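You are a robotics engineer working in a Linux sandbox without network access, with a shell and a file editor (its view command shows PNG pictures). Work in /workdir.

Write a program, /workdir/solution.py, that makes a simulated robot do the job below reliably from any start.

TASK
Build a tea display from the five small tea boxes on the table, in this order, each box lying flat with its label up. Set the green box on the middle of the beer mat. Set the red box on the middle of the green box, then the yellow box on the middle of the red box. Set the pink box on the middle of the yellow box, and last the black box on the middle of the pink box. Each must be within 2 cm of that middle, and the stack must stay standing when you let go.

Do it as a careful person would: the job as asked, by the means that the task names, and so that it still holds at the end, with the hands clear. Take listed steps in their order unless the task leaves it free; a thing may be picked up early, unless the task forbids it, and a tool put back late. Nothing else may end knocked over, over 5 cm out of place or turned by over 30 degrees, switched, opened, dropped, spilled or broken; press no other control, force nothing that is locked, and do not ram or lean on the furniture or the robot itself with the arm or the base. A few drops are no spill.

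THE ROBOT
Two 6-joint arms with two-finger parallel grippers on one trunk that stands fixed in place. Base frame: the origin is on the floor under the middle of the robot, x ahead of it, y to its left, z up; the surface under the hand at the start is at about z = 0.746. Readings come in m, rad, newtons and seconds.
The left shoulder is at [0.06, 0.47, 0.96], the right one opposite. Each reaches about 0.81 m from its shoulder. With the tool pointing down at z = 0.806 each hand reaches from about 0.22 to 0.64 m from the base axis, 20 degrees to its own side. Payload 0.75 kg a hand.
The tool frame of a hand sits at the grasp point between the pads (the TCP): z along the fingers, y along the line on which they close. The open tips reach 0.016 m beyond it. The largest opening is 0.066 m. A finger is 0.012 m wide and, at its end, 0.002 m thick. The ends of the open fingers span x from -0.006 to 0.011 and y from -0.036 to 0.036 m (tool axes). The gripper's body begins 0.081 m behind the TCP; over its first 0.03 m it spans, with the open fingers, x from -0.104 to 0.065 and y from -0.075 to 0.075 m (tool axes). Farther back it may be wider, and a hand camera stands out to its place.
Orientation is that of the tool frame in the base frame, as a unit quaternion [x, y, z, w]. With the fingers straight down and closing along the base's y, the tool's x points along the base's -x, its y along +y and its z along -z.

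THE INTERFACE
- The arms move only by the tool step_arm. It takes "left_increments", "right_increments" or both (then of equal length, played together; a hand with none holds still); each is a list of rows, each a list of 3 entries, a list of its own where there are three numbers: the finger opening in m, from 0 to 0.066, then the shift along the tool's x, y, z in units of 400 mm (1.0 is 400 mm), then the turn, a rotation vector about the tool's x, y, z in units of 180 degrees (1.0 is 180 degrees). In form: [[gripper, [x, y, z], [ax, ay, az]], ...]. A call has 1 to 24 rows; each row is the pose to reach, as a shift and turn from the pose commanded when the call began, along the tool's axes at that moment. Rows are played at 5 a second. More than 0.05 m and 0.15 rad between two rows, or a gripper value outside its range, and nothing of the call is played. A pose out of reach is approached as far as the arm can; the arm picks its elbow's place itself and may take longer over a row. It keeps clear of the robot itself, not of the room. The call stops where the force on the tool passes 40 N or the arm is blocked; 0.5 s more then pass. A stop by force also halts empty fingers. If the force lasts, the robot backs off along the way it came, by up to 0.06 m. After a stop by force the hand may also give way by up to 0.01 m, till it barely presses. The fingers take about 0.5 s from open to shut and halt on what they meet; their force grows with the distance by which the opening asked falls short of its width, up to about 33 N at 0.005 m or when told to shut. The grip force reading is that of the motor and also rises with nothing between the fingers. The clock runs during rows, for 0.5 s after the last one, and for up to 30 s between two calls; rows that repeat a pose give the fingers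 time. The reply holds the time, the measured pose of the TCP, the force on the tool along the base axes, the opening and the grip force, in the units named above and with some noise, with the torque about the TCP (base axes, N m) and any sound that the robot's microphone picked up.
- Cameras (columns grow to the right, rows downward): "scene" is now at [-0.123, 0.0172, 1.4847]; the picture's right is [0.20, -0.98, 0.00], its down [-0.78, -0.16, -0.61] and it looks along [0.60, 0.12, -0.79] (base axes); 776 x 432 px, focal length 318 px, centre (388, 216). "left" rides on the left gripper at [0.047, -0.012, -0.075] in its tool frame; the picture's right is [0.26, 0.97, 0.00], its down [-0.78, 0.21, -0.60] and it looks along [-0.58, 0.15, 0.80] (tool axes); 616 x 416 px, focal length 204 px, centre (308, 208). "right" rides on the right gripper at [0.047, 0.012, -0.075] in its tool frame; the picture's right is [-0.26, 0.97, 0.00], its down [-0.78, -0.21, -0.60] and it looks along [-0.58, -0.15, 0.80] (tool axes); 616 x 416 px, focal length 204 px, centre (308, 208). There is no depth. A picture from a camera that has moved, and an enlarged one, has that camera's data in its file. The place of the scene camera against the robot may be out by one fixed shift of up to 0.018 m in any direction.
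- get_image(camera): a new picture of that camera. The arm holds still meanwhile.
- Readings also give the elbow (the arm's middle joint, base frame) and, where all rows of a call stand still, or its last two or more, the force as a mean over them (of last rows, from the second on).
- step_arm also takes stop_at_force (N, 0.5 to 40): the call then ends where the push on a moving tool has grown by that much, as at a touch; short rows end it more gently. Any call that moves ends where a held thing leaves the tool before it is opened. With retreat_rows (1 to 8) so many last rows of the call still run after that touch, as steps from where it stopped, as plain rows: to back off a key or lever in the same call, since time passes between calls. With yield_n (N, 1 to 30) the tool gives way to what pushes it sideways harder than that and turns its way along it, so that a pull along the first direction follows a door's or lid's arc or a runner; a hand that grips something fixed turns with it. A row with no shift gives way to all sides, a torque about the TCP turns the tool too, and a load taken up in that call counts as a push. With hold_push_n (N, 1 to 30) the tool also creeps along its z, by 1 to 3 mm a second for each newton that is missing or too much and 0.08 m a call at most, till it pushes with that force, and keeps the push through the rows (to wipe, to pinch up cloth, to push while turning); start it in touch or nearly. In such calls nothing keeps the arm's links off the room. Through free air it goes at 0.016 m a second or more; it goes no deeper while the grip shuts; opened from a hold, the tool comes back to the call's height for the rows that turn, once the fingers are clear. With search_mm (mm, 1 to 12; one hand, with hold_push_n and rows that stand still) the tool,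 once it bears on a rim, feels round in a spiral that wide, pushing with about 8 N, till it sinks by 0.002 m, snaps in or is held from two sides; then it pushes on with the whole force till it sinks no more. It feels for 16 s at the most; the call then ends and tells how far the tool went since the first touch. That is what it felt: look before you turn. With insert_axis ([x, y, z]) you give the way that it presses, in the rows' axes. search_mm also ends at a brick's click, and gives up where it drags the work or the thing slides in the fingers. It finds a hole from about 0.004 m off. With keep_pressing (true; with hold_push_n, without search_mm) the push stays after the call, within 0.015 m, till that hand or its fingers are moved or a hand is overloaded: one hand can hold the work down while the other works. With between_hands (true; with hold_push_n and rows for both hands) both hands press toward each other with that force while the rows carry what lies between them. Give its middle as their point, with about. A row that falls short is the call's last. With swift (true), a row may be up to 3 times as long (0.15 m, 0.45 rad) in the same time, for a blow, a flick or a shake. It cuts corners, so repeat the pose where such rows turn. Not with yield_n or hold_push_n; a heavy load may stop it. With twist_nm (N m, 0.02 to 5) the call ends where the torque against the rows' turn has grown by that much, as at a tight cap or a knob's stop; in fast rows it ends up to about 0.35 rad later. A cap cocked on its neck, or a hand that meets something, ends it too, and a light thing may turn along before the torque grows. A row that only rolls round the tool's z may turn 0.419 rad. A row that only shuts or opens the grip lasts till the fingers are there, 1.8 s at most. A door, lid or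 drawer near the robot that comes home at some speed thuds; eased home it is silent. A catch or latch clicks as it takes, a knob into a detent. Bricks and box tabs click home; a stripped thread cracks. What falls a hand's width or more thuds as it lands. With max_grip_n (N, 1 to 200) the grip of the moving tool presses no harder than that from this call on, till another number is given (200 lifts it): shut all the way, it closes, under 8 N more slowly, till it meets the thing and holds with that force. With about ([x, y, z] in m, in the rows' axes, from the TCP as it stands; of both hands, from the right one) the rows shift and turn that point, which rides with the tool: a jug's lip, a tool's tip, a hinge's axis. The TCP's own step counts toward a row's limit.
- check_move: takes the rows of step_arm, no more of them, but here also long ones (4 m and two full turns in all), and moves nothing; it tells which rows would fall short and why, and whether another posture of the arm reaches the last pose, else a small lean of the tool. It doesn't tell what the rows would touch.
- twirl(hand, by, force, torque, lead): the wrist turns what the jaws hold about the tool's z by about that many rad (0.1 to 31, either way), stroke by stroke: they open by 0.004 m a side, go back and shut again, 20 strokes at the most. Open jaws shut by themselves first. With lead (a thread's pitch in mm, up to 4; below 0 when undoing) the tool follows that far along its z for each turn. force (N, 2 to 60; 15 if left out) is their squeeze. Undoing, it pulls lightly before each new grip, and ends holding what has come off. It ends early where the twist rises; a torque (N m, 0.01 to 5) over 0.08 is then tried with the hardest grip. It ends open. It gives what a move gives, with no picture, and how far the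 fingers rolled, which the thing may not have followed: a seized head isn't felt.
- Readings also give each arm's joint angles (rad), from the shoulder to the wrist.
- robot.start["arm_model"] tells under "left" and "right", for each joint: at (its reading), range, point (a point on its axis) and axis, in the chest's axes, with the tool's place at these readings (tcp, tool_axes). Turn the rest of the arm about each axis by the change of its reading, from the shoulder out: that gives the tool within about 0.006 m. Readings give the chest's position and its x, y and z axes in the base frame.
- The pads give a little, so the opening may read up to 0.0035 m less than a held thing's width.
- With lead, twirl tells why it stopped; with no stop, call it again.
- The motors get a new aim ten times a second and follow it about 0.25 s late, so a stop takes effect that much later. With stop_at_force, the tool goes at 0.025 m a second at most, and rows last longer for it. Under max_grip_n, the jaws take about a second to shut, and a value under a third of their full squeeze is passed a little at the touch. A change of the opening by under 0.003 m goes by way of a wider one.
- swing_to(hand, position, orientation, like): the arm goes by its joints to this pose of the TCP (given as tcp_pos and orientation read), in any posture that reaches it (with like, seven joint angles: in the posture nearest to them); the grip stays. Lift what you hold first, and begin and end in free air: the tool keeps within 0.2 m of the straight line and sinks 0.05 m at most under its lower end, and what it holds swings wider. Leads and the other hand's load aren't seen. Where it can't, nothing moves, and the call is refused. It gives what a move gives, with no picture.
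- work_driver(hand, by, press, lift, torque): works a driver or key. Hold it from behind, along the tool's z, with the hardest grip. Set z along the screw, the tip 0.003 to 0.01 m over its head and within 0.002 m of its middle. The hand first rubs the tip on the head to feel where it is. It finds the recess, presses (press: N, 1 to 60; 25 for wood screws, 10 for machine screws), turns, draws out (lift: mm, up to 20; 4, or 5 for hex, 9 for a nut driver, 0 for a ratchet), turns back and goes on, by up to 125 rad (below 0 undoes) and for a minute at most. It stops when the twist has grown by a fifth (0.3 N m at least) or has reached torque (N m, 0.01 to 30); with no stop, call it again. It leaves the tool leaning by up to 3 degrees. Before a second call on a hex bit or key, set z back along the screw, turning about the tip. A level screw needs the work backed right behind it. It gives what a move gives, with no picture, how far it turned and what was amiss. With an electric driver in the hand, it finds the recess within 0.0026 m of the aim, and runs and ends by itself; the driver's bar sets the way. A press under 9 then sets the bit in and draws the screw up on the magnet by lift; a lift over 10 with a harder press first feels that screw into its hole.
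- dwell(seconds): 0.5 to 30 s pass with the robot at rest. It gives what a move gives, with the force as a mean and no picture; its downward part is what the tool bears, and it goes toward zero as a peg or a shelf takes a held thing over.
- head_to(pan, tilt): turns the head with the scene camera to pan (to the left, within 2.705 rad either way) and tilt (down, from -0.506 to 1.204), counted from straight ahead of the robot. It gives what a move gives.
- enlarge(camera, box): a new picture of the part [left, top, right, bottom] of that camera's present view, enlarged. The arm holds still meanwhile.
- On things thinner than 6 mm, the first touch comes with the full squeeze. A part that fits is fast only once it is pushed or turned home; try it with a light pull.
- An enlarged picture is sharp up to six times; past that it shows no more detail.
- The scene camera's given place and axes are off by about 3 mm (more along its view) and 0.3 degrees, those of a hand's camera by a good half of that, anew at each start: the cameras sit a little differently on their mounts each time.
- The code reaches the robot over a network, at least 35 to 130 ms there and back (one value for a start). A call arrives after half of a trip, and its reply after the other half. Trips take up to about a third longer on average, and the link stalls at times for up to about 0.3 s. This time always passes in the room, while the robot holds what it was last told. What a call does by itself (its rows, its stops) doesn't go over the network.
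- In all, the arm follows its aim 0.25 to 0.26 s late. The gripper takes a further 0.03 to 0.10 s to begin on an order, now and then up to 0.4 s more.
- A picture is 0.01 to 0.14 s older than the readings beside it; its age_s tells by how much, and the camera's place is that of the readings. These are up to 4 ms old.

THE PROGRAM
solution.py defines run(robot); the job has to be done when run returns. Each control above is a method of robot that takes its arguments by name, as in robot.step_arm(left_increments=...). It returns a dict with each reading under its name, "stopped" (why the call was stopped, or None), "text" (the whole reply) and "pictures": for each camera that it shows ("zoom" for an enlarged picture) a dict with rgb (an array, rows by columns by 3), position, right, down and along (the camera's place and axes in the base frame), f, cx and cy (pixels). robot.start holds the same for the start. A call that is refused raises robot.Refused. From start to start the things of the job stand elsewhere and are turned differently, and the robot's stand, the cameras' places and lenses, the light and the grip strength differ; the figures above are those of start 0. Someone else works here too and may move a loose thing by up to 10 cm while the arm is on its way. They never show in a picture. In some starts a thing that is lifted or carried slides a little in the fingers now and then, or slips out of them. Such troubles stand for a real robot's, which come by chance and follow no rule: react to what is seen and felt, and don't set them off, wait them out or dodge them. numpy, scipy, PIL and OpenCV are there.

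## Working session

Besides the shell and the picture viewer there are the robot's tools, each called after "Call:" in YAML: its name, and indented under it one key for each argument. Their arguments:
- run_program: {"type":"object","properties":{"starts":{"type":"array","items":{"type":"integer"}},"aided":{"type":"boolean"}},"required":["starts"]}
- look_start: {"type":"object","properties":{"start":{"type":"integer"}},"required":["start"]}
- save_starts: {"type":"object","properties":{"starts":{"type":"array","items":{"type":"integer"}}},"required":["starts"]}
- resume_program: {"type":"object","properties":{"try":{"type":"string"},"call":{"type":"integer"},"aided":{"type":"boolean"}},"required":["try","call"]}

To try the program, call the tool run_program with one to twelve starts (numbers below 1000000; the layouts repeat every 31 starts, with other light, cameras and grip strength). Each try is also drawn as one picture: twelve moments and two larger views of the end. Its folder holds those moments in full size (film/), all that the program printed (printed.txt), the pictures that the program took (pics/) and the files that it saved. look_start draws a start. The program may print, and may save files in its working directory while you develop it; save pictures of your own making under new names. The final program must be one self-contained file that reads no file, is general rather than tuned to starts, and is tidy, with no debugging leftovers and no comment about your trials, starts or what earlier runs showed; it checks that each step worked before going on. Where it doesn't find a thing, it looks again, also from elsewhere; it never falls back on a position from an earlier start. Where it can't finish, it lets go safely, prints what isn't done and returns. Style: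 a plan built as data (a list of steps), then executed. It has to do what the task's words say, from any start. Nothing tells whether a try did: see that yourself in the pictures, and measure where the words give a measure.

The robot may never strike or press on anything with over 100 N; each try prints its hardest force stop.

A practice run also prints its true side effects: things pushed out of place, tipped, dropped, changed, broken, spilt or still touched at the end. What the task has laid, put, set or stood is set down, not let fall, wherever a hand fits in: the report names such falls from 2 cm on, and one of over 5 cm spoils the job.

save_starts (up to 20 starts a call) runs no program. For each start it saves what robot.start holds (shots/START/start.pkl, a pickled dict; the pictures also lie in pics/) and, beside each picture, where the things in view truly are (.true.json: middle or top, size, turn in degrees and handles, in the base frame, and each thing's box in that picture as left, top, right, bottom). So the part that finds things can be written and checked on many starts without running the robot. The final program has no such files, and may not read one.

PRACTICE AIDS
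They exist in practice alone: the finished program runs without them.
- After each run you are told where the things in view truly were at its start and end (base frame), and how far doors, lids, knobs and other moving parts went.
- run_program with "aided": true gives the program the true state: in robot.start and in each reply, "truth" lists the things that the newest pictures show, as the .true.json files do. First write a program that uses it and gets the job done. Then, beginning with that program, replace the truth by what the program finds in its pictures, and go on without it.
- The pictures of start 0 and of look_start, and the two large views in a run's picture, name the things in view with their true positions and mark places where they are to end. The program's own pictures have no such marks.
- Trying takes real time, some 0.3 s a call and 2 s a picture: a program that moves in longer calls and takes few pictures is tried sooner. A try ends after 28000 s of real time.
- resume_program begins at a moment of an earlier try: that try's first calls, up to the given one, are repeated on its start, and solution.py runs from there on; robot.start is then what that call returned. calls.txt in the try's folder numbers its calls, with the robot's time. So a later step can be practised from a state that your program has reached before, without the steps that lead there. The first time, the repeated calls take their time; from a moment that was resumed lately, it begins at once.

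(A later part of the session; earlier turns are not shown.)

```bash
cd /workdir/dev && ls -la && wc -l p*.py && cat build.py && cat p1_base.py p2_vision.py p2b_top.py
```

```text
total 15012
drwxr-xr-x 3 agent agent    4096 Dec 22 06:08 .
drwxr-xr-x 7 agent agent    4096 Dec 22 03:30 ..
-rw-r--r-- 1 agent agent 2270771 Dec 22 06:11 a.png
-rw-r--r-- 1 agent agent 3884850 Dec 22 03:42 b.png
-rw-r--r-- 1 agent agent     350 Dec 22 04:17 build.py
-rw-r--r-- 1 agent agent    1997 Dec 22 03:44 col.py
-rw-r--r-- 1 agent agent     460 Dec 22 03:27 common.py
-rw-r--r-- 1 agent agent     894 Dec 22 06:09 cs.py
-rw-r--r-- 1 agent agent     846 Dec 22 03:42 data.py
-rw-r--r-- 1 agent agent    4353 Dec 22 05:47 devlog.py
-rw-r--r-- 1 agent agent    1964 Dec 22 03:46 dims.py
-rw-r--r-- 1 agent agent     341 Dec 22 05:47 ed.py
-rw-r--r-- 1 agent agent     433 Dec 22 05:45 ev.py
-rw-r--r-- 1 agent agent    2900 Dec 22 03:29 exp1.py
-rw-r--r-- 1 agent agent    3054 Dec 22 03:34 exp2.py
-rw-r--r-- 1 agent agent    3868 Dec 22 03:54 exp3.py
-rw-r--r-- 1 agent agent    2119 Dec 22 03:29 explib.py
-rw-r--r-- 1 agent agent    1162 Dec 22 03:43 fing.py
-rw-r--r-- 1 agent agent    1329 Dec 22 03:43 fing2.py
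-rw-r--r-- 1 agent agent    2115 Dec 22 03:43 fing3.py
-rw-r--r-- 1 agent agent    1012 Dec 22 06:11 ih.py
-rw-r--r-- 1 agent agent    1010 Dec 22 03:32 j1.py
-rw-r--r-- 1 agent agent    1928 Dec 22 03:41 j2.py
-rw-r--r-- 1 agent agent  157019 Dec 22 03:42 jd.pkl
-rw-r--r-- 1 agent agent    1504 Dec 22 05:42 jo.py
-rw-r--r-- 1 agent agent     822 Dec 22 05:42 jo2.py
-rw-r--r-- 1 agent agent    2164 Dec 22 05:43 kf.py
-rw-r--r-- 1 agent agent    1099 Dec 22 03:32 kin.py
-rw-r--r-- 1 agent agent    1126 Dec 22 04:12 lk.py
-rw-r--r-- 1 agent agent     387 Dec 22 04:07 lp.py
-rw-r--r-- 1 agent agent 3024000 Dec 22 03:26 m1.png
-rw-r--r-- 1 agent agent 3089923 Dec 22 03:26 m2.png
-rw-r--r-- 1 agent agent     583 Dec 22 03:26 montage.py
-rw-r--r-- 1 agent agent    1547 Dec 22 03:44 off.pkl
drwxr-xr-x 2 agent agent    4096 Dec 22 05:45 old
-rw-r--r-- 1 agent agent 2679347 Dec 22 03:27 ov.png
-rw-r--r-- 1 agent agent     895 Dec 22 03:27 ov.py
-rw-r--r-- 1 agent agent    2762 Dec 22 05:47 p1_base.py
-rw-r--r-- 1 agent agent   13089 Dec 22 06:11 p2_vision.py
-rw-r--r-- 1 agent agent    2906 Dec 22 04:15 p2b_top.py
-rw-r--r-- 1 agent agent    8991 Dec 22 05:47 p3_arm.py
-rw-r--r-- 1 agent agent    4194 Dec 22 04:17 p4_table.py
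-rw-r--r-- 1 agent agent   13018 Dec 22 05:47 p5_plan.py
-rw-r--r-- 1 agent agent    7047 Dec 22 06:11 p6_job.py
-rw-r--r-- 1 agent agent    1401 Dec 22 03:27 reach.py
-rw-r--r-- 1 agent agent    1723 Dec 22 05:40 replay.py
-rw-r--r-- 1 agent agent    2310 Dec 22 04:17 simplan.py
-rwxr-xr-x 1 agent agent     273 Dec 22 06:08 sm.sh
-rw-r--r-- 1 agent agent    1114 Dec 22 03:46 th.py
-rw-r--r-- 1 agent agent   13844 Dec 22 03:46 th.txt
-rw-r--r-- 1 agent agent    1051 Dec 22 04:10 tt.py
-rw-r--r-- 1 agent agent    1331 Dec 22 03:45 tv.py
-rw-r--r-- 1 agent agent    1309 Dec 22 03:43 vis0.py
  114 p1_base.py
  263 p2_vision.py
   56 p2b_top.py
  190 p3_arm.py
   91 p4_table.py
  248 p5_plan.py
  177 p6_job.py
 1139 total
import sys,ast
parts=['p1_base.py','p2_vision.py','p2b_top.py','p3_arm.py','p4_table.py','p5_plan.py','p6_job.py']
s='\n\n\n'.join(open('/workdir/dev/'+p).read().strip('\n') for p in parts)+'\n'
if 'dev' in sys.argv: s+=open('/workdir/dev/devlog.py').read()
ast.parse(s); open('/workdir/solution.py','w').write(s); print(len(s.splitlines()),'lines')
"""Builds a display of five tea boxes, stacked on a beer mat.

The head camera finds the things.  Each grasp and each setting down is then
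steered by the hand's own camera, because the arm's readings are too coarse
for a 60 mm box in a 66 mm opening.  Lengths are in m, angles in rad, and a
pose is a 4 x 4 matrix in the base frame unless its name says otherwise.
"""
import itertools
from collections import namedtuple

import cv2
import numpy as np
from numpy.linalg import inv, norm
from scipy import ndimage
from scipy.spatial.transform import Rotation

# ---------------------------------------------------------------- the job

Step = namedtuple("Step", "box onto")
PLAN = [
    Step("green", "mat"),
    Step("red", "green"),
    Step("yellow", "red"),
    Step("pink", "yellow"),
    Step("black", "pink"),
]
BOXES = [step.box for step in PLAN]
TOLERANCE = 0.02

TABLE_Z = 0.746
BOX_HALF = np.array([0.030, 0.035, 0.014])  # the label runs along x
MAT_HALF = np.array([0.0475, 0.0475, 0.0015])
LABEL_HALF = np.array([0.0256, 0.0099])
DISC_RADIUS = 0.0361
UP = np.array([0.0, 0.0, 1.0])
DEG = np.pi / 180


class Trouble(Exception):
    """An attempt failed; the robot looks again and makes a new one."""


# ---------------------------------------------------------------- geometry

def pose(axes=np.eye(3), place=(0, 0, 0)):
    matrix = np.eye(4)
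    matrix[:3, :3], matrix[:3, 3] = axes, place
    return matrix


def turn(vector):
    return Rotation.from_rotvec(vector).as_matrix()


def turn_of(axes):
    return Rotation.from_matrix(axes[:3, :3]).as_rotvec()


def rot_z(angle):
    c, s = np.cos(angle), np.sin(angle)
    return np.array([[c, -s, 0], [s, c, 0], [0, 0, 1]])


def rot_y(angle):
    c, s = np.cos(angle), np.sin(angle)
    return np.array([[c, 0, s], [0, 1, 0], [-s, 0, c]])


def apply(frame, points):
    return np.asarray(points) @ frame[:3, :3].T + frame[:3, 3]


def shifted(frame, shift):
    return pose(frame[:3, :3], frame[:3, 3] + shift)


def between(a, b, share):
    axes = turn(share * turn_of(b[:3, :3] @ a[:3, :3].T)) @ a[:3, :3]
    return pose(axes, a[:3, 3] + share * (b[:3, 3] - a[:3, 3]))


def wrap(angle, period=2 * np.pi):
    return (angle + period / 2) % period - period / 2


def bearing(vector):
    return np.arctan2(vector[1], vector[0])


def yaw_of(frame):
    return bearing(frame[:3, 0])


def apart(a, b):
    """The distance between two poses, seen from above."""
    return norm(a[:2, 3] - b[:2, 3])


def half_size(name):
    return MAT_HALF if name == "mat" else BOX_HALF


def corners(half):
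    return np.array(list(itertools.product((-1, 1), repeat=3))) * half


def first(items):
    return items[0]


def ramp(value, zero, one):
    return np.clip((value - zero) / (one - zero), 0, 1)


# ---------------------------------------------------------------- pictures

# Hue (middle and half width, degrees), saturation and brightness ranges.
SHADES = {
    "green": ((130, 42), (0.17, 2), (0.08, 2)),
    "red": ((0, 17), (0.38, 2), (0.12, 2)),
    "yellow": ((60, 17), (0.28, 2), (0.2, 2)),
    "pink": ((-42, 42), (0.09, 0.55), (0.3, 2)),
    "black": ((0, 360), (-1, 0.3), (-1, 0.55)),
    "pale": ((0, 360), (-1, 0.22), (0.45, 2)),
}
# The same, where the shine of a window has washed the colour out.
SHINY_SHADES = {
    "green": ((140, 52), (0.07, 2), (0.45, 2)),
    "red": ((-10, 23), (0.1, 2), (0.45, 2)),
    "yellow": ((66, 18), (0.14, 2), (0.45, 2)),
    "pink": ((-50, 50), (0.03, 0.55), (0.45, 2)),
    "black": ((0, 360), (-1, 0.2), (-1, 0.72)),
    "pale": SHADES["pale"],
}


def shade(rgb, name, shades=SHADES):
    """How well each colour of a picture fits a named one, from 0 to 1."""
    hsv = cv2.cvtColor((rgb + 4) / np.float32(259), cv2.COLOR_RGB2HSV)
    hue, sat, val = np.moveaxis(hsv, -1, 0)
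    (middle, width), sats, vals = shades[name]
    fit = ramp(abs(wrap(hue - middle, 360)), width + 3, width - 3)
    for value, (low, high) in ((sat, sats), (val, vals)):
        fit = fit * ramp(value, low - 0.04, low + 0.04) * ramp(value, high + 0.04, high - 0.04)
    return fit.astype(np.float32)


class View:
    """A picture with its camera's pose and a mask of what is hidden in it."""

    def __init__(self, picture, camera=None):
        self.rgb = np.asarray(picture["rgb"], np.float32)
        self.focal = picture["f"]
        self.centre = np.array([picture["cx"], picture["cy"]]) - 0.5
        self.camera = camera_pose(picture) if camera is None else camera
        self.clear = np.ones(self.rgb.shape[:2], np.float32)

    def project(self, points):
        local = (np.asarray(points) - self.camera[:3, 3]) @ self.camera[:3, :3]
        return self.centre + self.focal * local[..., :2] / np.maximum(local[..., 2:], 0.004)

    def colours(self, pixels):
        return cv2.remap(self.rgb, pixels.astype(np.float32), None, cv2.INTER_LINEAR,
                         borderMode=cv2.BORDER_REPLICATE)

    def shows(self, pixels):
        return cv2.remap(self.clear, pixels.astype(np.float32), None, cv2.INTER_LINEAR)

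    def hide(self, points, margin):
        """Masks the convex body with these corners, and a margin in pixels."""
        hull = cv2.convexHull(np.clip(self.project(points), -2e4, 2e4).round().astype(np.int32))
        cv2.fillConvexPoly(self.clear, hull, 0)
        cv2.polylines(self.clear, [hull], True, 0, max(1, int(2 * margin)))

    def pixels_per_m(self, point):
        return self.focal / max((point - self.camera[:3, 3]) @ self.camera[:3, 2], 0.02)


def camera_pose(picture):
    axes = np.stack([picture["right"], picture["down"], picture["along"]], axis=1)
    return pose(Rotation.from_matrix(axes).as_matrix(), picture["position"])


# Sample points on a thing's edges, the piece of edge that each stands for, steps
# that lead out of the coloured side, and the colour of that side.
Outline = namedtuple("Outline", "points along outward colour")


def line_samples(start, end, outward, colour, count):
    share = np.linspace(0.1, 0.9, count)[:, None]
    start, end = np.asarray(start, float), np.asarray(end, float)
    return Outline(start + share * (end - start), np.tile((end - start) / count, (count, 1)),
                   np.tile(outward, (count, 1)), np.full(count, colour))


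def joined(outlines):
    return Outline(*map(np.concatenate, zip(*outlines)))


def rectangle(half, height, colour, sense, spacing):
    """The edges of a level rectangle, coloured inside (sense 1) or outside (-1)."""
    axes, parts = np.eye(3), []
    for (i, k), side in itertools.product(((0, 1), (1, 0)), (-1, 1)):
        middle, reach = UP * height + side * axes[i] * half[i], axes[k] * half[k]
        parts.append(line_samples(middle - reach, middle + reach, sense * side * axes[i], colour,
                                  int(2 * half[k] / spacing)))
    return joined(parts)


def outline(name, eye):
    """The edges of a thing that show from eye, both in the thing's own frame."""
    if name == "mat":
        angles = np.linspace(0, 2 * np.pi, 48, endpoint=False)
        spokes = np.stack([np.cos(angles), np.sin(angles), 0 * angles], axis=1)
        pieces = np.cross(UP, spokes) * DISC_RADIUS * angles[1]
        disc = Outline(UP * MAT_HALF[2] + DISC_RADIUS * spokes, pieces, spokes, np.full(48, "green"))
        return joined([disc, rectangle(MAT_HALF, MAT_HALF[2], "pale", 1, 0.008)])
    half, axes, parts = BOX_HALF, np.eye(3), []
    for i, j, k in ((0, 1, 2), (1, 2, 0), (2, 0, 1)):
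        for a, b in itertools.product((-1, 1), repeat=2):
            if (a * eye[i] > half[i]) != (b * eye[j] > half[j]):
                outward = a * axes[i] + b * axes[j]
                middle, reach = outward * half, axes[k] * half[k]
                parts.append(line_samples(middle - reach, middle + reach, outward, name, int(400 * half[k])))
    if eye[2] - half[2] > 0.15 * norm(eye):
        parts.append(rectangle(LABEL_HALF, half[2], name, -1, 0.004))
    return joined(parts)


# One finger in the tool frame, with y counted outward from its pad: the three
# edges that the hand camera sees at its tip, and the corners of its body.
FINGER_EDGES = [
    ((0.0084, 0.0036, 0.0159), (0.0146, 0.0170, -0.015), (1, 1, 0)),
    ((0.0089, 0.0, 0.0159), (-0.0009, 0.0, 0.0159), (0, 0, 1)),
    ((-0.0009, 0.0, 0.0159), (-0.0121, 0.0031, -0.015), (-1, 0, 0)),
]
FINGER_BODY = np.array([(-0.001, 0, 0.016), (0.009, 0, 0.016), (0.0084, 0.0036, 0.016),
                        (-0.027, 0.005, -0.058), (0.029, 0.002, -0.055), (0.0225, 0.035, -0.055)])


def finger_points(points, opening, side):
    return (np.asarray(points) + (0, opening / 2, 0)) * (1, side, 1)


def finger_outline(opening):
    return joined([line_samples(finger_points(start, opening, side), finger_points(end, opening, side),
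                                np.multiply(outward, (1, side, 1)), "black", 10)
                   for side in (-1, 1) for start, end, outward in FINGER_EDGES])


def edge_offsets(view, pixels, normals, colours, reach):
    """Along each normal, how far off the given colour ends, and whether it does."""
    steps = np.arange(-reach - 2, reach + 2.01, 0.5)
    line = pixels[:, None] + steps[:, None] * normals[:, None]
    across = (normals[:, ::-1] * (1, -1))[:, None]
    profile = sum(view.colours(line + k * across) for k in (-1, 0, 1)) / 3
    inside = np.zeros(profile.shape[:2])
    for colour in set(colours):
        part = profile[colours == colour]
        inside[colours == colour] = np.maximum(shade(part, colour), 0.5 * shade(part, colour, SHINY_SHADES))
    level = np.sqrt(profile + 4)
    contrast = norm(level[:, 6:-2] - level[:, 2:-6], axis=2)
    before, after, steps = inside[:, :-8], inside[:, 8:], steps[4:-4]
    merit = contrast * before * (1.1 - after) * (1 - 0.4 * (steps / reach) ** 2)
    rows, best = np.arange(len(pixels)), merit.argmax(axis=1)
    near = np.clip(best[:, None] + np.arange(-2, 3), 1, len(steps) - 2)
    peak = near[rows, contrast[rows[:, None], near].argmax(axis=1)]
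    a, b, c = (contrast[rows, peak + k] for k in (-1, 0, 1))
    fraction = np.clip(0.5 * (a - c) / np.minimum(a - 2 * b + c, -1e-6), -1, 1)
    return steps[peak] + 0.5 * fraction, merit[rows, best] > 0.25


# length: the pixels of the outline that lie on edges of the picture; share: their
# part of the visible outline; visible: the part of the outline that is not hidden.
Fit = namedtuple("Fit", "pose length share visible")


def fit_outline(view, model, guess, slack, reach=0.005):
    """Moves a thing's pose till its outline lies on the picture's edges.

    model(eye) gives the outline; slack is how far the guess may be out, in
    shift along and turn about its own axes.
    """
    change, frame, stiffness = np.zeros(6), guess, 1 / np.square(slack)
    for span in np.geomspace(max(reach * view.pixels_per_m(guess[:3, 3]), 3), 2, 7):
        shape = model(apply(inv(frame), view.camera[:3, 3]))
        pixels = view.project(apply(frame, shape.points))
        pieces = view.project(apply(frame, shape.points + shape.along / 20)) - pixels
        outward = view.project(apply(frame, shape.points + 1e-4 * shape.outward)) - pixels
        lengths = norm(pieces, axis=1) + 1e-9
        normals = pieces[:, ::-1] * (1, -1) / lengths[:, None]
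        normals[(normals * outward).sum(axis=1) < 0] *= -1
        visible = view.shows(pixels[None])[0] > 0.99
        offsets, found = edge_offsets(view, pixels, normals, shape.colour, np.ceil(span))
        targets = pixels + offsets[:, None] * normals
        found &= visible & (view.shows(targets[None])[0] > 0.99)
        for _ in range(3):
            points = apply(frame, shape.points)
            pixels = view.project(points)
            misses = ((targets - pixels) * normals).sum(axis=1)
            by_shift = np.stack([((view.project(points + 1e-5 * axis) - pixels) * normals).sum(axis=1) / 1e-5
                                 for axis in frame[:3, :3].T], axis=1)
            slope = np.hstack([by_shift, np.cross(shape.points, by_shift)])
            weight = found / (1 + (misses / (0.35 * span)) ** 2) ** 2 / span ** 2
            change += np.linalg.solve(slope.T * weight @ slope + np.diag(stiffness),
                                      slope.T * weight @ misses - stiffness * change)
            frame = guess @ pose(turn(change[3:]), change[:3])
    close = found & (abs(misses) < max(1.2, 0.0005 * view.pixels_per_m(frame[:3, 3])))
    return Fit(frame, 20 * lengths[close].sum(), lengths[close].sum() / (lengths[visible].sum() + 1e-9), visible.mean())


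def pattern_masks(name, yaw, cell):
    """Where a thing's top shows which colour, as weights seen from above."""
    side = np.arange(-int(0.066 / cell), int(0.066 / cell) + 1) * cell
    x, y, _ = np.moveaxis(np.stack(np.broadcast_arrays(side[:, None], side, 0.0), axis=-1) @ rot_z(yaw), -1, 0)
    if name == "mat":
        radius = np.hypot(x, y)
        border = (np.maximum(abs(x), abs(y)) < MAT_HALF[0] - cell / 2) & (radius > DISC_RADIUS + cell)
        return [("green", radius < DISC_RADIUS - cell), ("pale", border)]
    flanks = [(abs(x) < BOX_HALF[0]) & (abs(y - at) < 0.011) for at in (-0.023, 0.023)]
    return [(name, flanks[0]), (name, flanks[1]), ("pale", (abs(x) < LABEL_HALF[0]) & (abs(y) < LABEL_HALF[1]))]


def search_level(view, name, middle, radius, yaws, cell=0.002):
    """The likeliest poses of a thing that lies level, at about middle's height."""
    side = np.arange(-radius - 0.05, radius + 0.05, cell)
    grid = middle + np.stack(np.broadcast_arrays(side[:, None], side, half_size(name)[2]), axis=-1)
    pixels = view.project(grid)
    rgb, shown = view.colours(pixels), view.shows(pixels)
    own = "green" if name == "mat" else name
    fits = {own: shade(rgb, own)}
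    fits["pale"] = shade(rgb, "pale") * (1 - fits[own])
    if name == "pink":  # so light a colour may be overexposed
        fits[own] = np.maximum(fits[own], ramp(rgb[..., ::2].min(axis=-1), 235, 250) * ramp(rgb[..., 1], 275, 245))
    if name != "mat":
        fits["pale"] = cv2.morphologyEx(fits["pale"], cv2.MORPH_CLOSE, np.ones((3, 3)))
    scores = np.ones((len(yaws),) + shown.shape, np.float32)
    for score, yaw in zip(scores, yaws):
        for colour, mask in pattern_masks(name, yaw, cell):
            weights = (mask / mask.sum()).astype(np.float32)
            score *= cv2.filter2D(fits[colour] * shown + 0.6 * (1 - shown), -1, weights, borderType=cv2.BORDER_CONSTANT)
    best, found = scores.max(axis=0) * shown, []
    while len(found) < 3 and best.max() > 0.12:
        i, j = np.unravel_index(best.argmax(), best.shape)
        found.append(pose(rot_z(yaws[scores[:, i, j].argmax()]), (*grid[i, j, :2], middle[2])))
        best[norm(grid[..., :2] - grid[i, j, :2], axis=-1) < 0.03] = 0
    return found


def best_fit(fits, enough):
    """The first of these fits whose share is enough, else the best; None if none is good."""
    best = None
    for fit in filter(is_good, fits):
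        if best is None or fit.share > best.share:
            best = fit
        if best.share > enough:
            break
    return best


def is_good(fit):
    return fit is not None and fit.share > 0.6 and fit.visible > 0.35


def refit(view, name, guess, slack, reach=0.005):
    """Fits a thing's outline; a second round mends a guess that was far out."""
    fit = fit_outline(view, lambda eye: outline(name, eye), guess, slack, reach)
    if fit.share > 0.92:
        return fit
    again = fit_outline(view, lambda eye: outline(name, eye), pose(guess[:3, :3], fit.pose[:3, 3]), slack, reach)
    return max(fit, again, key=lambda fit: fit.share)


def find_level(view, name, middle, radius, yaws, slack):
    """The best fit of a level thing with its print up, or None."""
    fits = (refit(view, name, guess, slack) for guess in search_level(view, name, middle, radius, yaws))
    return next(filter(is_good, fits), None)
# A block of something that the hands must not touch.
Solid = namedtuple("Solid", "pose half")

CELL = 0.005
CELLS = np.stack(np.meshgrid(np.arange(0.15, 1.0, CELL), np.arange(-0.75, 0.75, CELL), [TABLE_Z], indexing="ij"),
                 axis=-1)[:, :, 0]
TALLEST = 0.15


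def cell_of(points):
    return np.round((np.asarray(points)[..., :2] - CELLS[0, 0, :2]) / CELL).astype(np.int32)


def hull_mask(cells):
    mask = np.zeros(CELLS.shape[:2], np.uint8)
    return cv2.fillConvexPoly(mask, cv2.convexHull(np.int32(cells[:, ::-1])), 1) > 0


def opened(mask, radius):
    core = ndimage.distance_transform_edt(mask) * CELL > radius
    return core.any() & (ndimage.distance_transform_edt(~core) * CELL <= radius)


def table_top(view, things):
    """How far each cell is inside the table's known part, and what else stands there.

    The wood between the things gives the table's colour.  Whatever breaks that
    colour within the table's outline is taken to stand upright on its near end.
    """
    for name, thing in things.items():
        view.hide(apply(thing, corners(half_size(name) + 0.004)), 2)
    pixels = view.project(CELLS)
    rgb, shown = cv2.GaussianBlur(view.colours(pixels), (0, 0), 0.7), view.shows(pixels) > 0.99
    hsv = cv2.cvtColor((rgb + 4) / np.float32(259), cv2.COLOR_RGB2HSV)
    among = hull_mask(cell_of(np.vstack([apply(thing, corners(half_size(name))) for name, thing in things.items()])))
    usual = np.median(hsv[among & shown], axis=0)
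    hue, sat, val = wrap(hsv[..., 0] - usual[0], 360), hsv[..., 1] / usual[1], hsv[..., 2] / usual[2]
    wood = shown & (hue < 3) & (hue > -10) & (sat > 0.3) & (val > 0.5)
    patches, _ = ndimage.label(opened(wood | among, 0.025))
    top = among | hull_mask(np.argwhere(wood & np.isin(patches, patches[among & (patches > 0)])))
    top = ndimage.binary_erosion(top, iterations=4)
    near = ndimage.distance_transform_edt(~among) * CELL < 0.09
    inside = ndimage.distance_transform_edt(among | (near & top)) * CELL
    glare = (rgb[..., 0] > 245) & (sat > 0.25)
    odd = shown & top & ~glare & ((hue > 6) | (hue < -13) | (sat < 0.25) | (val < 0.45))
    blobs, count = ndimage.label(opened(ndimage.binary_closing(odd, iterations=2), 0.012))
    eye = view.camera[:3, 3]
    ranges = norm(CELLS[..., :2] - eye[:2], axis=-1)
    clutter = []
    for blob in (blobs == k for k in range(1, count + 1)):
        nearest, farthest = ranges[blob].min(), ranges[blob].max()
        far_end = ndimage.binary_dilation(blob & (ranges > farthest - CELL), iterations=2)
        height = min(TALLEST, (eye[2] - TABLE_Z) * (1 - nearest / farthest)) if top[far_end].all() else TALLEST
        middle, size, angle = cv2.minAreaRect(np.float32(CELLS[blob & (ranges < nearest + 0.07), :2]))
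        clutter.append(Solid(pose(rot_z(angle * DEG), (*middle, TABLE_Z)), np.append(np.add(size, CELL) / 2, height)))
    return inside, clutter
```

```bash
cd /workdir/dev && cat p3_arm.py p4_table.py
```

```text
# ---------------------------------------------------------------- the arms

SHOULDERS = {"left": np.array([0.06, 0.47, 0.96]), "right": np.array([0.06, -0.47, 0.96])}
UPPER_ARM = np.array([0.0596, 0.0, 0.3])
FOREARM, HAND = 0.3, 0.1997
CRANK = np.arctan2(UPPER_ARM[0], UPPER_ARM[2])
OPEN = 0.066
GRIP_N = 18
FAST, CARRY, SLOW = 0.18, 0.09, 0.03  # m/s
ROW_TIME, MOST_ROWS = 0.2, 24
LAG_MARGIN = np.array([1.5, 4, 4, 1, 3, 1]) / 1000

# What stands between an arm's readings and the head camera's map of the table:
# an error of each joint, then a shift, a turn about z and a change of scale.
ERROR_SPREAD = np.array([15, 12, 20, 45, 35, 45, 11, 11, 2, 15, 12]) / 1000
ERROR_DRIFT = np.array([0, 0, 0, 0, 0, 0, 1.5, 1.5, 0.8, 10, 0]) / 1000
SIGHT_NOISE = np.array([0.3, 0.3, 0.3, 10, 10, 4]) / 1000


def tool_axes(heading, lean):
    """Fingers down, closing across the heading, with the tips leant toward it."""
    return rot_z(heading) @ rot_y(-lean) @ np.diag([-1.0, 1.0, -1.0])


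def links(side, joints):
    """The elbow's place and the tool's pose at these joint angles."""
    waist, shoulder, elbow, swivel, pitch, roll = joints
    upper = rot_z(waist) @ rot_y(shoulder)
    fore = upper @ rot_y(elbow)
    axes = fore @ rot_z(swivel) @ rot_y(pitch) @ rot_z(roll)
    bend = SHOULDERS[side] + upper @ UPPER_ARM
    return bend, pose(axes, bend + FOREARM * fore[:, 2] + HAND * axes[:, 2])


def joints_for(side, tool):
    """The joint angles, elbow up, for a pose; past the reach the arm is straight."""
    wrist = tool[:3, 3] - HAND * tool[:3, 2] - SHOULDERS[side]
    upper = norm(UPPER_ARM)
    bend = np.arccos(np.clip((wrist @ wrist - upper ** 2 - FOREARM ** 2) / (2 * upper * FOREARM), -1, 1))
    rise = np.arctan2(norm(wrist[:2]), wrist[2]) - np.arctan2(FOREARM * np.sin(bend), upper + FOREARM * np.cos(bend))
    rest = (rot_z(bearing(wrist)) @ rot_y(rise + bend)).T @ tool[:3, :3]
    return np.array([bearing(wrist), rise - CRANK, bend + CRANK, bearing(rest[:, 2]),
                     np.arccos(np.clip(rest[2, 2], -1, 1)), np.arctan2(rest[2, 1], -rest[2, 0])])


def mapped(tool, errors):
    """A pose of the tool as it lies on the head camera's map."""
    scale = 1 + errors[10] * (1 - UP)
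    return pose(rot_z(errors[9]) @ tool[:3, :3], tool[:3, 3] * scale + errors[6:9])


def unmapped(tool, errors):
    scale = 1 + errors[10] * (1 - UP)
    return pose(rot_z(-errors[9]) @ tool[:3, :3], (tool[:3, 3] - errors[6:9]) / scale)


def lag_limits(joints):
    """How far friction and weight keep each joint off its aim, going up and down."""
    a, b, c = np.sin([joints[1] + CRANK, joints[1] + joints[2], joints[1] + joints[2] + joints[4]])
    going_up = [-5, 0.7 + 8.8 * a - 5.4 * b + 3.2 * c, -7 + 4.3 * b + 5.3 * c, -3.4, -5.6 + 7.4 * c, -4.5]
    going_down = [4.6, 21 + 27 * a + 7.5 * b + 6.3 * c, -23.6 + 44 * b - 10.2 * c, 3.4, 5.9 + 3.9 * c, 4.5]
    return np.array([going_up, going_down]) / 1000


def stepped(poses, shift, angle):
    """The way through these poses, after the first, in steps no longer than given."""
    way = []
    for a, b in zip(poses, poses[1:]):
        count = int(max(norm(b[:3, 3] - a[:3, 3]) / shift, norm(turn_of(inv(a) @ b)) / angle)) + 1
        way += [between(a, b, k / count) for k in range(1, count + 1)]
    return way


class Arm:
    """One arm, with what has been learnt of the errors of its readings."""

    def __init__(self, robot, side):
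        self.robot, self.side = robot, side
        self.note(robot.start)
        self.aim, self.opening = self.reading, OPEN
        self.errors, self.doubt = 0 * ERROR_SPREAD, np.diag(ERROR_SPREAD ** 2)
        self.tried = []
        self.given_mount = inv(self.reading) @ camera_pose(robot.start["pictures"][side])
        self.mount, self.mount_share = self.given_mount, 0.6

    def note(self, reply):
        axes = Rotation.from_quat(reply[self.side + "_orientation"]).as_matrix()
        self.reading = pose(axes, reply[self.side + "_tcp_pos"])
        self.width = reply[self.side + "_gripper_width"]
        self.stopped = reply["stopped"]

    def tool_with(self, errors):
        return mapped(links(self.side, joints_for(self.side, self.reading) + errors[:6])[1], errors)

    @property
    def tool(self):
        """Where the tool is among the things, as far as is known."""
        return self.tool_with(self.errors)

    @property
    def holds(self):
        return self.opening == 0 and self.width > 0.02

    def joints_at(self, tool):
        return joints_for(self.side, unmapped(tool, self.errors)) - self.errors[:6]

    def learn(self, seen, thing):
        """Mends the errors (a Kalman step) by a known thing that the hand saw at seen.

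        Tells whether it did, which it doesn't if no error can explain the miss.
        """
        from_tool = inv(self.tool) @ seen

        def miss(errors):
            found = self.tool_with(errors) @ from_tool
            return np.append(thing[:3, 3] - found[:3, 3], turn_of(thing @ inv(found)))

        now = miss(self.errors)
        slope = np.stack([now - miss(self.errors + step) for step in 1e-5 * np.eye(len(self.errors))], axis=1) / 1e-5
        doubt = self.doubt + np.diag(ERROR_DRIFT ** 2)
        spread = slope @ doubt @ slope.T + np.diag(SIGHT_NOISE ** 2)
        if norm(now[:3]) > 0.006 + 3 * np.sqrt(np.trace(spread[:3, :3])):
            return False
        gain = doubt @ slope.T @ inv(spread)
        self.errors, self.doubt = self.errors + gain @ now, doubt - gain @ slope @ doubt
        return True

    def play(self, aims, **options):
        aims = stepped([self.aim] + aims, 0.047, 0.14)
        for first in range(0, len(aims), MOST_ROWS):
            part = aims[first:first + MOST_ROWS]
            steps = [inv(self.aim) @ aim for aim in part]
            rows = [[self.opening, (step[:3, 3] / 0.4).tolist(), (turn_of(step) / np.pi).tolist()] for step in steps]
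            self.note(self.robot.step_arm(**{self.side + "_increments": rows}, **options))
            if self.stopped:
                self.aim = self.reading
                raise Trouble(f"the {self.side} arm was stopped: {self.stopped}")
            self.aim = part[-1]

    def move(self, *goals, speed=SLOW):
        """Goes through the goals in straight lines, leading each joint by its lag."""
        joints = joints_for(self.side, self.reading)
        lag, limits, aims = joints - joints_for(self.side, self.aim), lag_limits(joints), []
        for tool in stepped([self.tool, *goals], speed * ROW_TIME, 4 * speed * ROW_TIME + 0.01):
            wanted = self.joints_at(tool)
            up, down = wanted - joints > 0.0008, wanted - joints < -0.0008
            excess, limits = lag - limits, lag_limits(wanted)
            lag = np.select([up, down], [limits[0] + np.minimum(excess[0], LAG_MARGIN),
                                         limits[1] + np.maximum(excess[1], -LAG_MARGIN)], lag)
            joints = np.where(up | down, wanted, joints)
            aims.append(links(self.side, joints - lag)[1])
        self.play(aims + aims[-1:])

    def settle(self, goal, within):
        """Edges up to a near goal till the tool is within that much along each of its axes."""
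        for _ in range(5):
            if (abs((inv(goal) @ self.tool)[:3, 3]) < within).all():
                return
            self.move(goal)

    def set_fingers(self, opening):
        self.opening = opening
        self.play([self.aim] * 4, max_grip_n=GRIP_N)

    def swing(self, tool):
        joints = joints_for(self.side, tool) * ((-1, 1, 1, -1, 1, -1) if self.side == "left" else 1)
        self.note(self.robot.swing_to(hand=self.side, position=tool[:3, 3].tolist(),
                                      orientation=Rotation.from_matrix(tool[:3, :3]).as_quat().tolist(),
                                      like=np.insert(joints, 2, 0).tolist()))
        self.aim = self.reading if self.stopped else tool

    def view(self):
        """A new picture from the hand, with the fingers masked."""
        picture = self.robot.get_image(camera=self.side)["pictures"][self.side]
        self.reading = camera_pose(picture) @ inv(self.given_mount)
        if self.mount_share < 0.8 and self.opening == OPEN:
            self.calibrate(picture)
        view = View(picture, self.tool @ self.mount)
        for side in (-1, 1):
            view.hide(apply(self.tool, finger_points(FINGER_BODY, self.width, side)), 3)
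        return view

    def calibrate(self, picture):
        """Finds the camera's place on the gripper from where it sees the fingertips."""
        view = View(picture, self.mount)
        fits = [fit_outline(view, lambda eye: finger_outline(OPEN), pose(place=depth * self.mount[:3, 2]),
                            [0.002] * 3 + [1e-4] * 3, reach=0.004) for depth in (0, -0.003, 0.003)]
        best = max(fits, key=lambda fit: fit.share)
        if best.share > self.mount_share:
            self.mount, self.mount_share = shifted(self.mount, -best.pose[:3, 3]), best.share
# ---------------------------------------------------------------- the table

GAZES = [(0.0, 0.88), (0.3, 0.98), (-0.3, 0.98)]  # the head's pan and tilt
WORKSPACE = np.array([(x, y, TABLE_Z) for x in (0.2, 0.95) for y in (-0.55, 0.55)])
LEVEL_SLACK = [0.02, 0.02, 1e-4, 1e-3, 1e-3, 0.3]
ANY_YAW = np.arange(0, 180, 15) * DEG


def top_of(name, thing):
    return apply(thing, corners(half_size(name)))[:, 2].max()


class Table:
    """Where the things were last seen, and what else is on the table."""

    def __init__(self, robot):
        self.robot = robot
        self.things, self.missing = {}, []
        self.inside, self.clutter = None, []
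        self.gaze, self.wide = None, None

    def head_view(self, gaze, points):
        """An enlarged picture that holds these points."""
        if gaze != self.gaze:
            self.robot.head_to(pan=gaze[0], tilt=gaze[1])
            self.gaze, self.wide = gaze, View(self.robot.get_image(camera="scene")["pictures"]["scene"])
        pixels, size = self.wide.project(points), self.wide.clear.shape[::-1]
        box = np.clip([pixels.min(axis=0), pixels.max(axis=0)], 0, size).astype(int)
        return View(self.robot.enlarge(camera="scene", box=box.ravel().tolist())["pictures"]["zoom"])

    def surroundings(self):
        if len(self.things) <= len(BOXES):
            return WORKSPACE
        return np.vstack([thing[:3, 3] + corners(np.array([0.08, 0.08, 0.02])) for thing in self.things.values()])

    def survey(self):
        """Finds all things anew with the head's camera."""
        self.missing = BOXES + ["mat"]
        for gaze, points in [(GAZES[0], self.surroundings())] + [(gaze, WORKSPACE) for gaze in GAZES]:
            view = self.head_view(gaze, points)
            self.search(view)
            if self.inside is None and len(self.things) > 3:
                self.inside, self.clutter = table_top(view, self.things)
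            if not self.missing:
                return

    def search(self, view):
        """Looks for the missing things, nearest first, as they hide those behind."""
        eye = view.camera[:3, 3]
        for name in sorted(BOXES + ["mat"], key=lambda name: norm(self.things.get(name, pose())[:3, 3] - eye)):
            if name in self.missing:
                thing = self.locate(view, name)
                if thing is None:
                    continue
                self.things[name] = thing
                self.missing.remove(name)
            if name != "mat":
                view.hide(apply(self.things[name], corners(BOX_HALF)), 1.5)

    def locate(self, view, name):
        last, half = self.things.get(name), half_size(name)[2]
        places = [(np.array([0.55, 0, TABLE_Z + half]), 0.55)]
        if last is not None:
            fit = refit(view, name, last, LEVEL_SLACK)
            if fit.share > 0.75 and fit.visible > 0.15:
                return fit.pose
            places.insert(0, (last[:3, 3], 0.04))
        fits = [find_level(view, name, middle, radius, ANY_YAW, LEVEL_SLACK) for middle, radius in places]
        if any(fits):
            return max(filter(None, fits), key=lambda fit: fit.share).pose
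        if last is not None and any(box not in self.missing for box in self.loads(name)):
            return last
        return None

    def loads(self, name):
        """The boxes that lie on a thing."""
        thing = self.things[name]
        reach = half_size(name)[1] + BOX_HALF[0] - 0.01
        return [box for box in BOXES if box in self.things and box != name and apart(self.things[box], thing) < reach
                and -0.005 < self.things[box][2, 3] - top_of(name, thing) - BOX_HALF[2] < 0.01]

    def is_done(self, step):
        if set(step) & set(self.missing):
            return False
        box, base = self.things[step.box], self.things[step.onto]
        allowed = TOLERANCE * (0.85 if self.loads(step.box) else 0.5)
        return step.box in self.loads(step.onto) and box[2, 2] > 0.99 and apart(box, base) < allowed

    def depth_inside(self, point):
        """How far a point is from the edge of the table's known part."""
        return self.inside[tuple(np.clip(cell_of(point), 0, np.array(self.inside.shape) - 1))]
```

```bash
cd /workdir/dev && cat p5_plan.py
```

```text
# ---------------------------------------------------------------- choosing a move

# Carry: take a box at grip, bring it along way, let go at release over onto
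# (None for the bare table).  Slide: draw a box along by a fingertip.
Carry = namedtuple("Carry", "arm box grip way release onto")
Slide = namedtuple("Slide", "arm box start end")

LEANS = np.arange(0, 46, 7.5) * DEG
STROKE_LEANS = np.array([0, 13, 26, 39, 46]) * DEG  # leant far, the fingertip grips badly
JOINT_RANGES = np.array([(-2.0, -1.6, 0.72, -2.0, 0.25, -2.9), (2.0, 1.2, 2.75, 2.0, 2.1, 2.9)])
EASY_REACH = 0.57
TRAVEL_Z = 0.96
SHUT = 0.004
EXTRA_CARRY, EXTRA_SLIDE = 4.0, 3.0  # what one more move costs, in units of effort

# The hand and a held box as balls: x, y, z and radius.
FINGER_BALLS = np.array([(4, 2, 11, 5), (2, 6, -3, 9), (1, 9, -18, 14), (0, 14, -35, 20), (0, 14, -55, 25)]) / 1000
BODY_BALLS = np.array([(x, y, -98, 24) for x in (-15, 15) for y in (-55, -20, 20, 55)]
                      + [(55, -12, -83, 17), (55, 12, -83, 17), (-80, 0, -105, 30), (-50, 0, -110, 30),
                         (0, 0, -135, 40), (0, 0, -170, 40), (0, 0, -200, 40)]) / 1000
BOX_BALLS = np.array([(x, y, 0, 14) for x in (-19, 0, 19) for y in (-24, 0, 24)]) / 1000
BOX_SOLE = np.array([(x, y, -1) for x in np.linspace(-1, 1, 5) for y in np.linspace(-1, 1, 5)]) * BOX_HALF


def ahead(heading):
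    return np.array([np.cos(heading), np.sin(heading), 0])


def lean_of(tool):
    return np.arcsin(tool[2, 0] * -1)


def grip_pose(middle, heading, lean):
    """The tool's pose on a lying box whose long sides run along the heading."""
    return pose(tool_axes(heading, lean), middle + 0.009 * UP - 0.014 * lean * ahead(heading))


def hover_pose(tool):
    """Short of a pose, with what lies there in the middle of the hand's picture."""
    back = UP - tool[:3, 2]
    return shifted(tool, 0.09 * back / norm(back))


def lookout_ways(arm, release):
    """The two ways in to a pose beside a stack, from which the hand's camera sees it past the held box."""
    across = release[:3, 1]
    forward = np.cross(across, UP)
    for side in (-1, 1):
        beside = shifted(release, 0.035 * UP + (0.015 + side * arm.mount[1, 3] - 0.05 * lean_of(release)) * forward)
        yield [shifted(beside, gap * side * across) for gap in (0.125, 0.1)]


def at_height(arm, tool, height):
    """The pose at another height, drawn in as far as the reach up there demands."""
    moved = shifted(tool, (height - tool[2, 3]) * UP)
    if height <= tool[2, 3]:
        return moved
    wrist = unmapped(moved, arm.errors)[:3, 3] - HAND * tool[:3, 2] - SHOULDERS[arm.side]
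    spare = np.sqrt(EASY_REACH ** 2 - wrist[2] ** 2) / norm(wrist[:2]) - 1
    return shifted(moved, min(spare, 0) * wrist * (1, 1, 0))


def raised(arm, tool, height):
    return at_height(arm, tool, max(height, tool[2, 3]))


def least(grips):
    return min(map(first, grips.values()), default=np.inf)


def cheapest(picks, places):
    return min((picks[key][0] + places[key][0] for key in picks if key in places), default=np.inf)


class Planner:
    """Chooses the next move for one box, by the effort of the poses that it takes."""

    def __init__(self, table, arms, box, without=None):
        self.table, self.arms, self.box, self.thing = table, arms, box, table.things[box]
        solids = table.clutter + [Solid(thing, half_size(name)) for name, thing in table.things.items()
                                  if name not in (box, without)]
        self.to_solids = np.array([inv(solid.pose)[:3] for solid in solids])
        self.halves = np.array([solid.half for solid in solids])

    def gaps(self, points):
        """The distance of each point from the nearest other thing."""
        local = points @ self.to_solids[:, :, :3].transpose(0, 2, 1) + self.to_solids[:, None, :, 3]
        return norm(np.maximum(abs(local) - self.halves[:, None], 0), axis=2).min(axis=0)

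    def room(self, thing):
        return self.gaps(apply(thing, BOX_SOLE)).min()

    def effort(self, arm, tool, opening=OPEN, held=None):
        """Grows as the arm nears its limits or other things; infinite past them."""
        joints = arm.joints_at(tool)
        if (joints < JOINT_RANGES[0]).any() or (joints > JOINT_RANGES[1]).any():
            return np.inf
        balls = np.vstack([(FINGER_BALLS + (0, opening / 2, 0, 0)) * (1, side, 1, 1) for side in (-1, 1)] + [BODY_BALLS])
        wrist, elbow = tool[:3, 3] - HAND * tool[:3, 2], links(arm.side, joints)[0]
        points = [apply(tool, balls[:, :3]), wrist + np.outer((0.2, 0.4, 0.6), elbow - wrist)]
        radii = [balls[:, 3], [0.04] * 3]
        cost = sum(ramp(norm((tool - tried)[:3] * (0.2, 0.2, 0.2, 1)), 0.07, 0) for tried in arm.tried) ** 2
        if held is not None:
            points.append(apply(tool @ held, BOX_BALLS[:, :3]))
            radii.append(BOX_BALLS[:, 3] + 0.016)
            cost += ramp(self.table.depth_inside(tool[:3, 3]), 0.04, 0)
        points = np.vstack(points)
        gaps = np.minimum(self.gaps(points), points[:, 2] - TABLE_Z) - np.concatenate(radii)
        if gaps.min() < 0:
            return np.inf
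        return cost + 2 * ramp(joints[2], 1.0, 0.72) ** 2 + ramp(joints[4], 0.5, 0.25) + (ramp(gaps, 0.018, 0) ** 2).sum() / 2

    def visit(self, arm, tool, opening=OPEN):
        """The effort of coming down to a pose from the travelling height."""
        cost = self.effort(arm, tool, opening)
        if cost == np.inf:
            return cost
        hover = hover_pose(tool)
        way = (hover, between(hover, raised(arm, hover, TRAVEL_Z), 0.5))
        return cost + max(self.effort(arm, step) for step in way) / 2 + lean_of(tool) ** 2 / 2

    def grips(self, middle, headings, extra=lambda arm, tool: 0):
        """For each arm and lean that serves, the effort and pose of its best grip."""
        found = {}
        for arm, lean in itertools.product(self.arms, LEANS):
            outward = bearing(middle - SHOULDERS[arm.side])
            for heading in headings(outward):
                askew = abs(wrap(heading - outward))
                tool = grip_pose(middle, heading, lean)
                cost = self.visit(arm, tool) + askew ** 2 / 4 if askew < 2 else np.inf
                cost += extra(arm, tool) if cost < np.inf else 0
                if cost < found.get((arm, lean), (np.inf,))[0]:
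                    found[arm, lean] = cost, tool
        return found

    def picks(self, thing):
        return self.grips(thing[:3, 3], lambda outward: yaw_of(thing) + np.array([-0.5, 0.5]) * np.pi)

    def lookouts(self, arm, release):
        """Both ways in to a lookout with their efforts, the easier first."""
        held = inv(grip_pose(np.zeros(3), 0, lean_of(release))) @ pose(rot_z(np.pi / 2))
        return sorted(((max(self.effort(arm, tool, held=held) for tool in way), way)
                       for way in lookout_ways(arm, release)), key=first)

    def places(self, onto):
        base = self.table.things[onto]
        middle = np.append(base[:2, 3], top_of(onto, base) + BOX_HALF[2])
        return self.grips(middle, lambda outward: outward + np.array([0, -0.5, 0.5, -1, 1]),
                          lambda arm, tool: self.lookouts(arm, tool)[0][0] / 2)

    def way(self, arm, grip, ending):
        """The lowest clear way for the box in the hand, or None."""
        held, lifted = inv(grip) @ self.thing, shifted(grip, 0.028 * UP)
        for height in grip[2, 3] + np.arange(0.028, 0.2, 0.025):
            way = [lifted, raised(arm, lifted, height), at_height(arm, ending[0], height), *ending]
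            if all(self.effort(arm, tool, held=held) < np.inf for tool in stepped(way[1:], 0.02, 0.2)):
                return way
        return None

    def carry(self, picks, places, onto=None):
        """The effort and move of the easiest carry between such grips."""
        options = [(picks[key][0] + places[key][0], key) for key in picks if key in places]
        for cost, (arm, lean) in sorted(options, key=first):
            grip, release = picks[arm, lean][1], places[arm, lean][1]
            ending = self.lookouts(arm, release)[0][1] if onto else [shifted(release, 0.03 * UP)]
            way = self.way(arm, grip, ending)
            if way:
                return cost, Carry(arm, self.box, grip, way, release, onto)
        return np.inf, None

    def stopover(self, picks, places, shunned=()):
        """The easiest carry to a free spot from which the box can go on to places."""
        options, spots = [], CELLS[::6, ::6][self.table.inside[::6, ::6] > 0.05]
        for middle in spots[self.gaps(spots) > 0.055] + BOX_HALF[2] * UP:
            if any(apart(pose(place=middle), place) < 0.17 for place in shunned):
                continue
            for yaw in np.arange(0, 180, 30) * DEG:
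                spot = pose(rot_z(yaw), middle)
                grips = self.picks(spot)
                onward = (cheapest(grips, places) if places else least(grips)) + 2 * ramp(self.room(spot), 0.05, 0.01)
                onward += ramp(self.table.depth_inside(middle), 0.1, 0.05) + 2 * apart(spot, self.thing)
                options.append((cheapest(picks, grips) + onward, onward, grips))
        for total, onward, grips in sorted(options, key=first)[:12]:
            cost, move = self.carry(picks, grips) if total < np.inf else (total, None)
            if move:
                return cost + onward + EXTRA_CARRY, move
        return np.inf, None

    def strokes(self, shift):
        """The ways to draw the box along by a fingertip on its top, with their efforts."""
        for arm, lean, swerve in itertools.product(self.arms, STROKE_LEANS, (0, -0.6, 0.6, -1.2, 1.2)):
            axes = tool_axes(bearing(self.thing[:3, 3] - SHOULDERS[arm.side]) + swerve, lean)
            spot = self.thing[:3, 3] + BOX_HALF[2] * UP + 0.012 * shift / norm(shift)
            start = pose(axes, spot - axes @ (0.008, 0, 0.016))
            cost = self.visit(arm, start, SHUT) + swerve ** 2 / 4 + 4 * ramp(lean, 0.7, 0.8)
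            if cost < np.inf:
                cost += max(self.effort(arm, shifted(start, share * shift), SHUT) for share in (0.5, 1)) / 2
                yield cost, Slide(arm, self.box, start, shifted(start, shift))

    def slide(self, places):
        """The easiest slide after which the box can be taken."""
        options, edge = [], min(0.04, self.table.depth_inside(self.thing[:3, 3]))
        room = min(0.012, self.room(self.thing) - 0.001)
        for heading in np.arange(0, 360, 20) * DEG:
            for length in np.arange(0.01, 0.2, 0.01):
                spot = shifted(self.thing, length * ahead(heading))
                if self.room(spot) < room or self.table.depth_inside(spot[:3, 3]) < edge:
                    break
                if length > 0.025 and round(100 * length) % 2:
                    grips = self.picks(spot)
                    onward = min(cheapest(grips, places), least(grips) + least(places) + EXTRA_CARRY + 2)
                    options.append((onward + 12 * length + ramp(self.room(spot), 0.03, 0), length * ahead(heading)))
        best = np.inf, None
        for onward, shift in sorted(options, key=first)[:30]:
            if onward + EXTRA_SLIDE < best[0]:
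                moves = [(onward + cost / 2 + EXTRA_SLIDE, move) for cost, move in self.strokes(shift)]
                best = min([best] + moves, key=first)
        return best

    def toward(self, onto):
        """A move that puts the box onto a thing or makes that possible, or None."""
        picks, places = self.picks(self.thing), self.places(onto)
        options = [self.carry(picks, places, onto)]
        if places and options[0][0] > least(places) + EXTRA_SLIDE + 1 and self.thing[2, 3] < TABLE_Z + 0.02:
            options.append(self.slide(places))
        if min(options, key=first)[0] > least(picks) + least(places) + EXTRA_CARRY + 1:
            options.append(self.stopover(picks, places))
        return min(options, key=first)[1]

    def aside(self, shunned):
        """A move that takes the box to the bare table, away from some places, or None."""
        return self.stopover(self.picks(self.thing), None, shunned)[1]


def choose_move(table, arms, step):
    """The next move for a step, after clearing away any box that hinders it."""
    places = [table.things[step.box], table.things[step.onto]]
    loads = [box for name in step for box in table.loads(name) if box != step.box]
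    if loads:
        while table.loads(loads[0]):
            loads = table.loads(loads[0])
        return Planner(table, arms, loads[0]).aside(places[1:])
    move = Planner(table, arms, step.box).toward(step.onto)
    later = [box for box in BOXES[BOXES.index(step.box) + 1:] if box in table.things]
    for box in sorted(later, key=lambda box: apart(table.things[box], places[0])):
        if move is None and Planner(table, arms, step.box, without=box).toward(step.onto):
            move = Planner(table, arms, box).aside(places[:1] + [table.things[box]])
    return move
```

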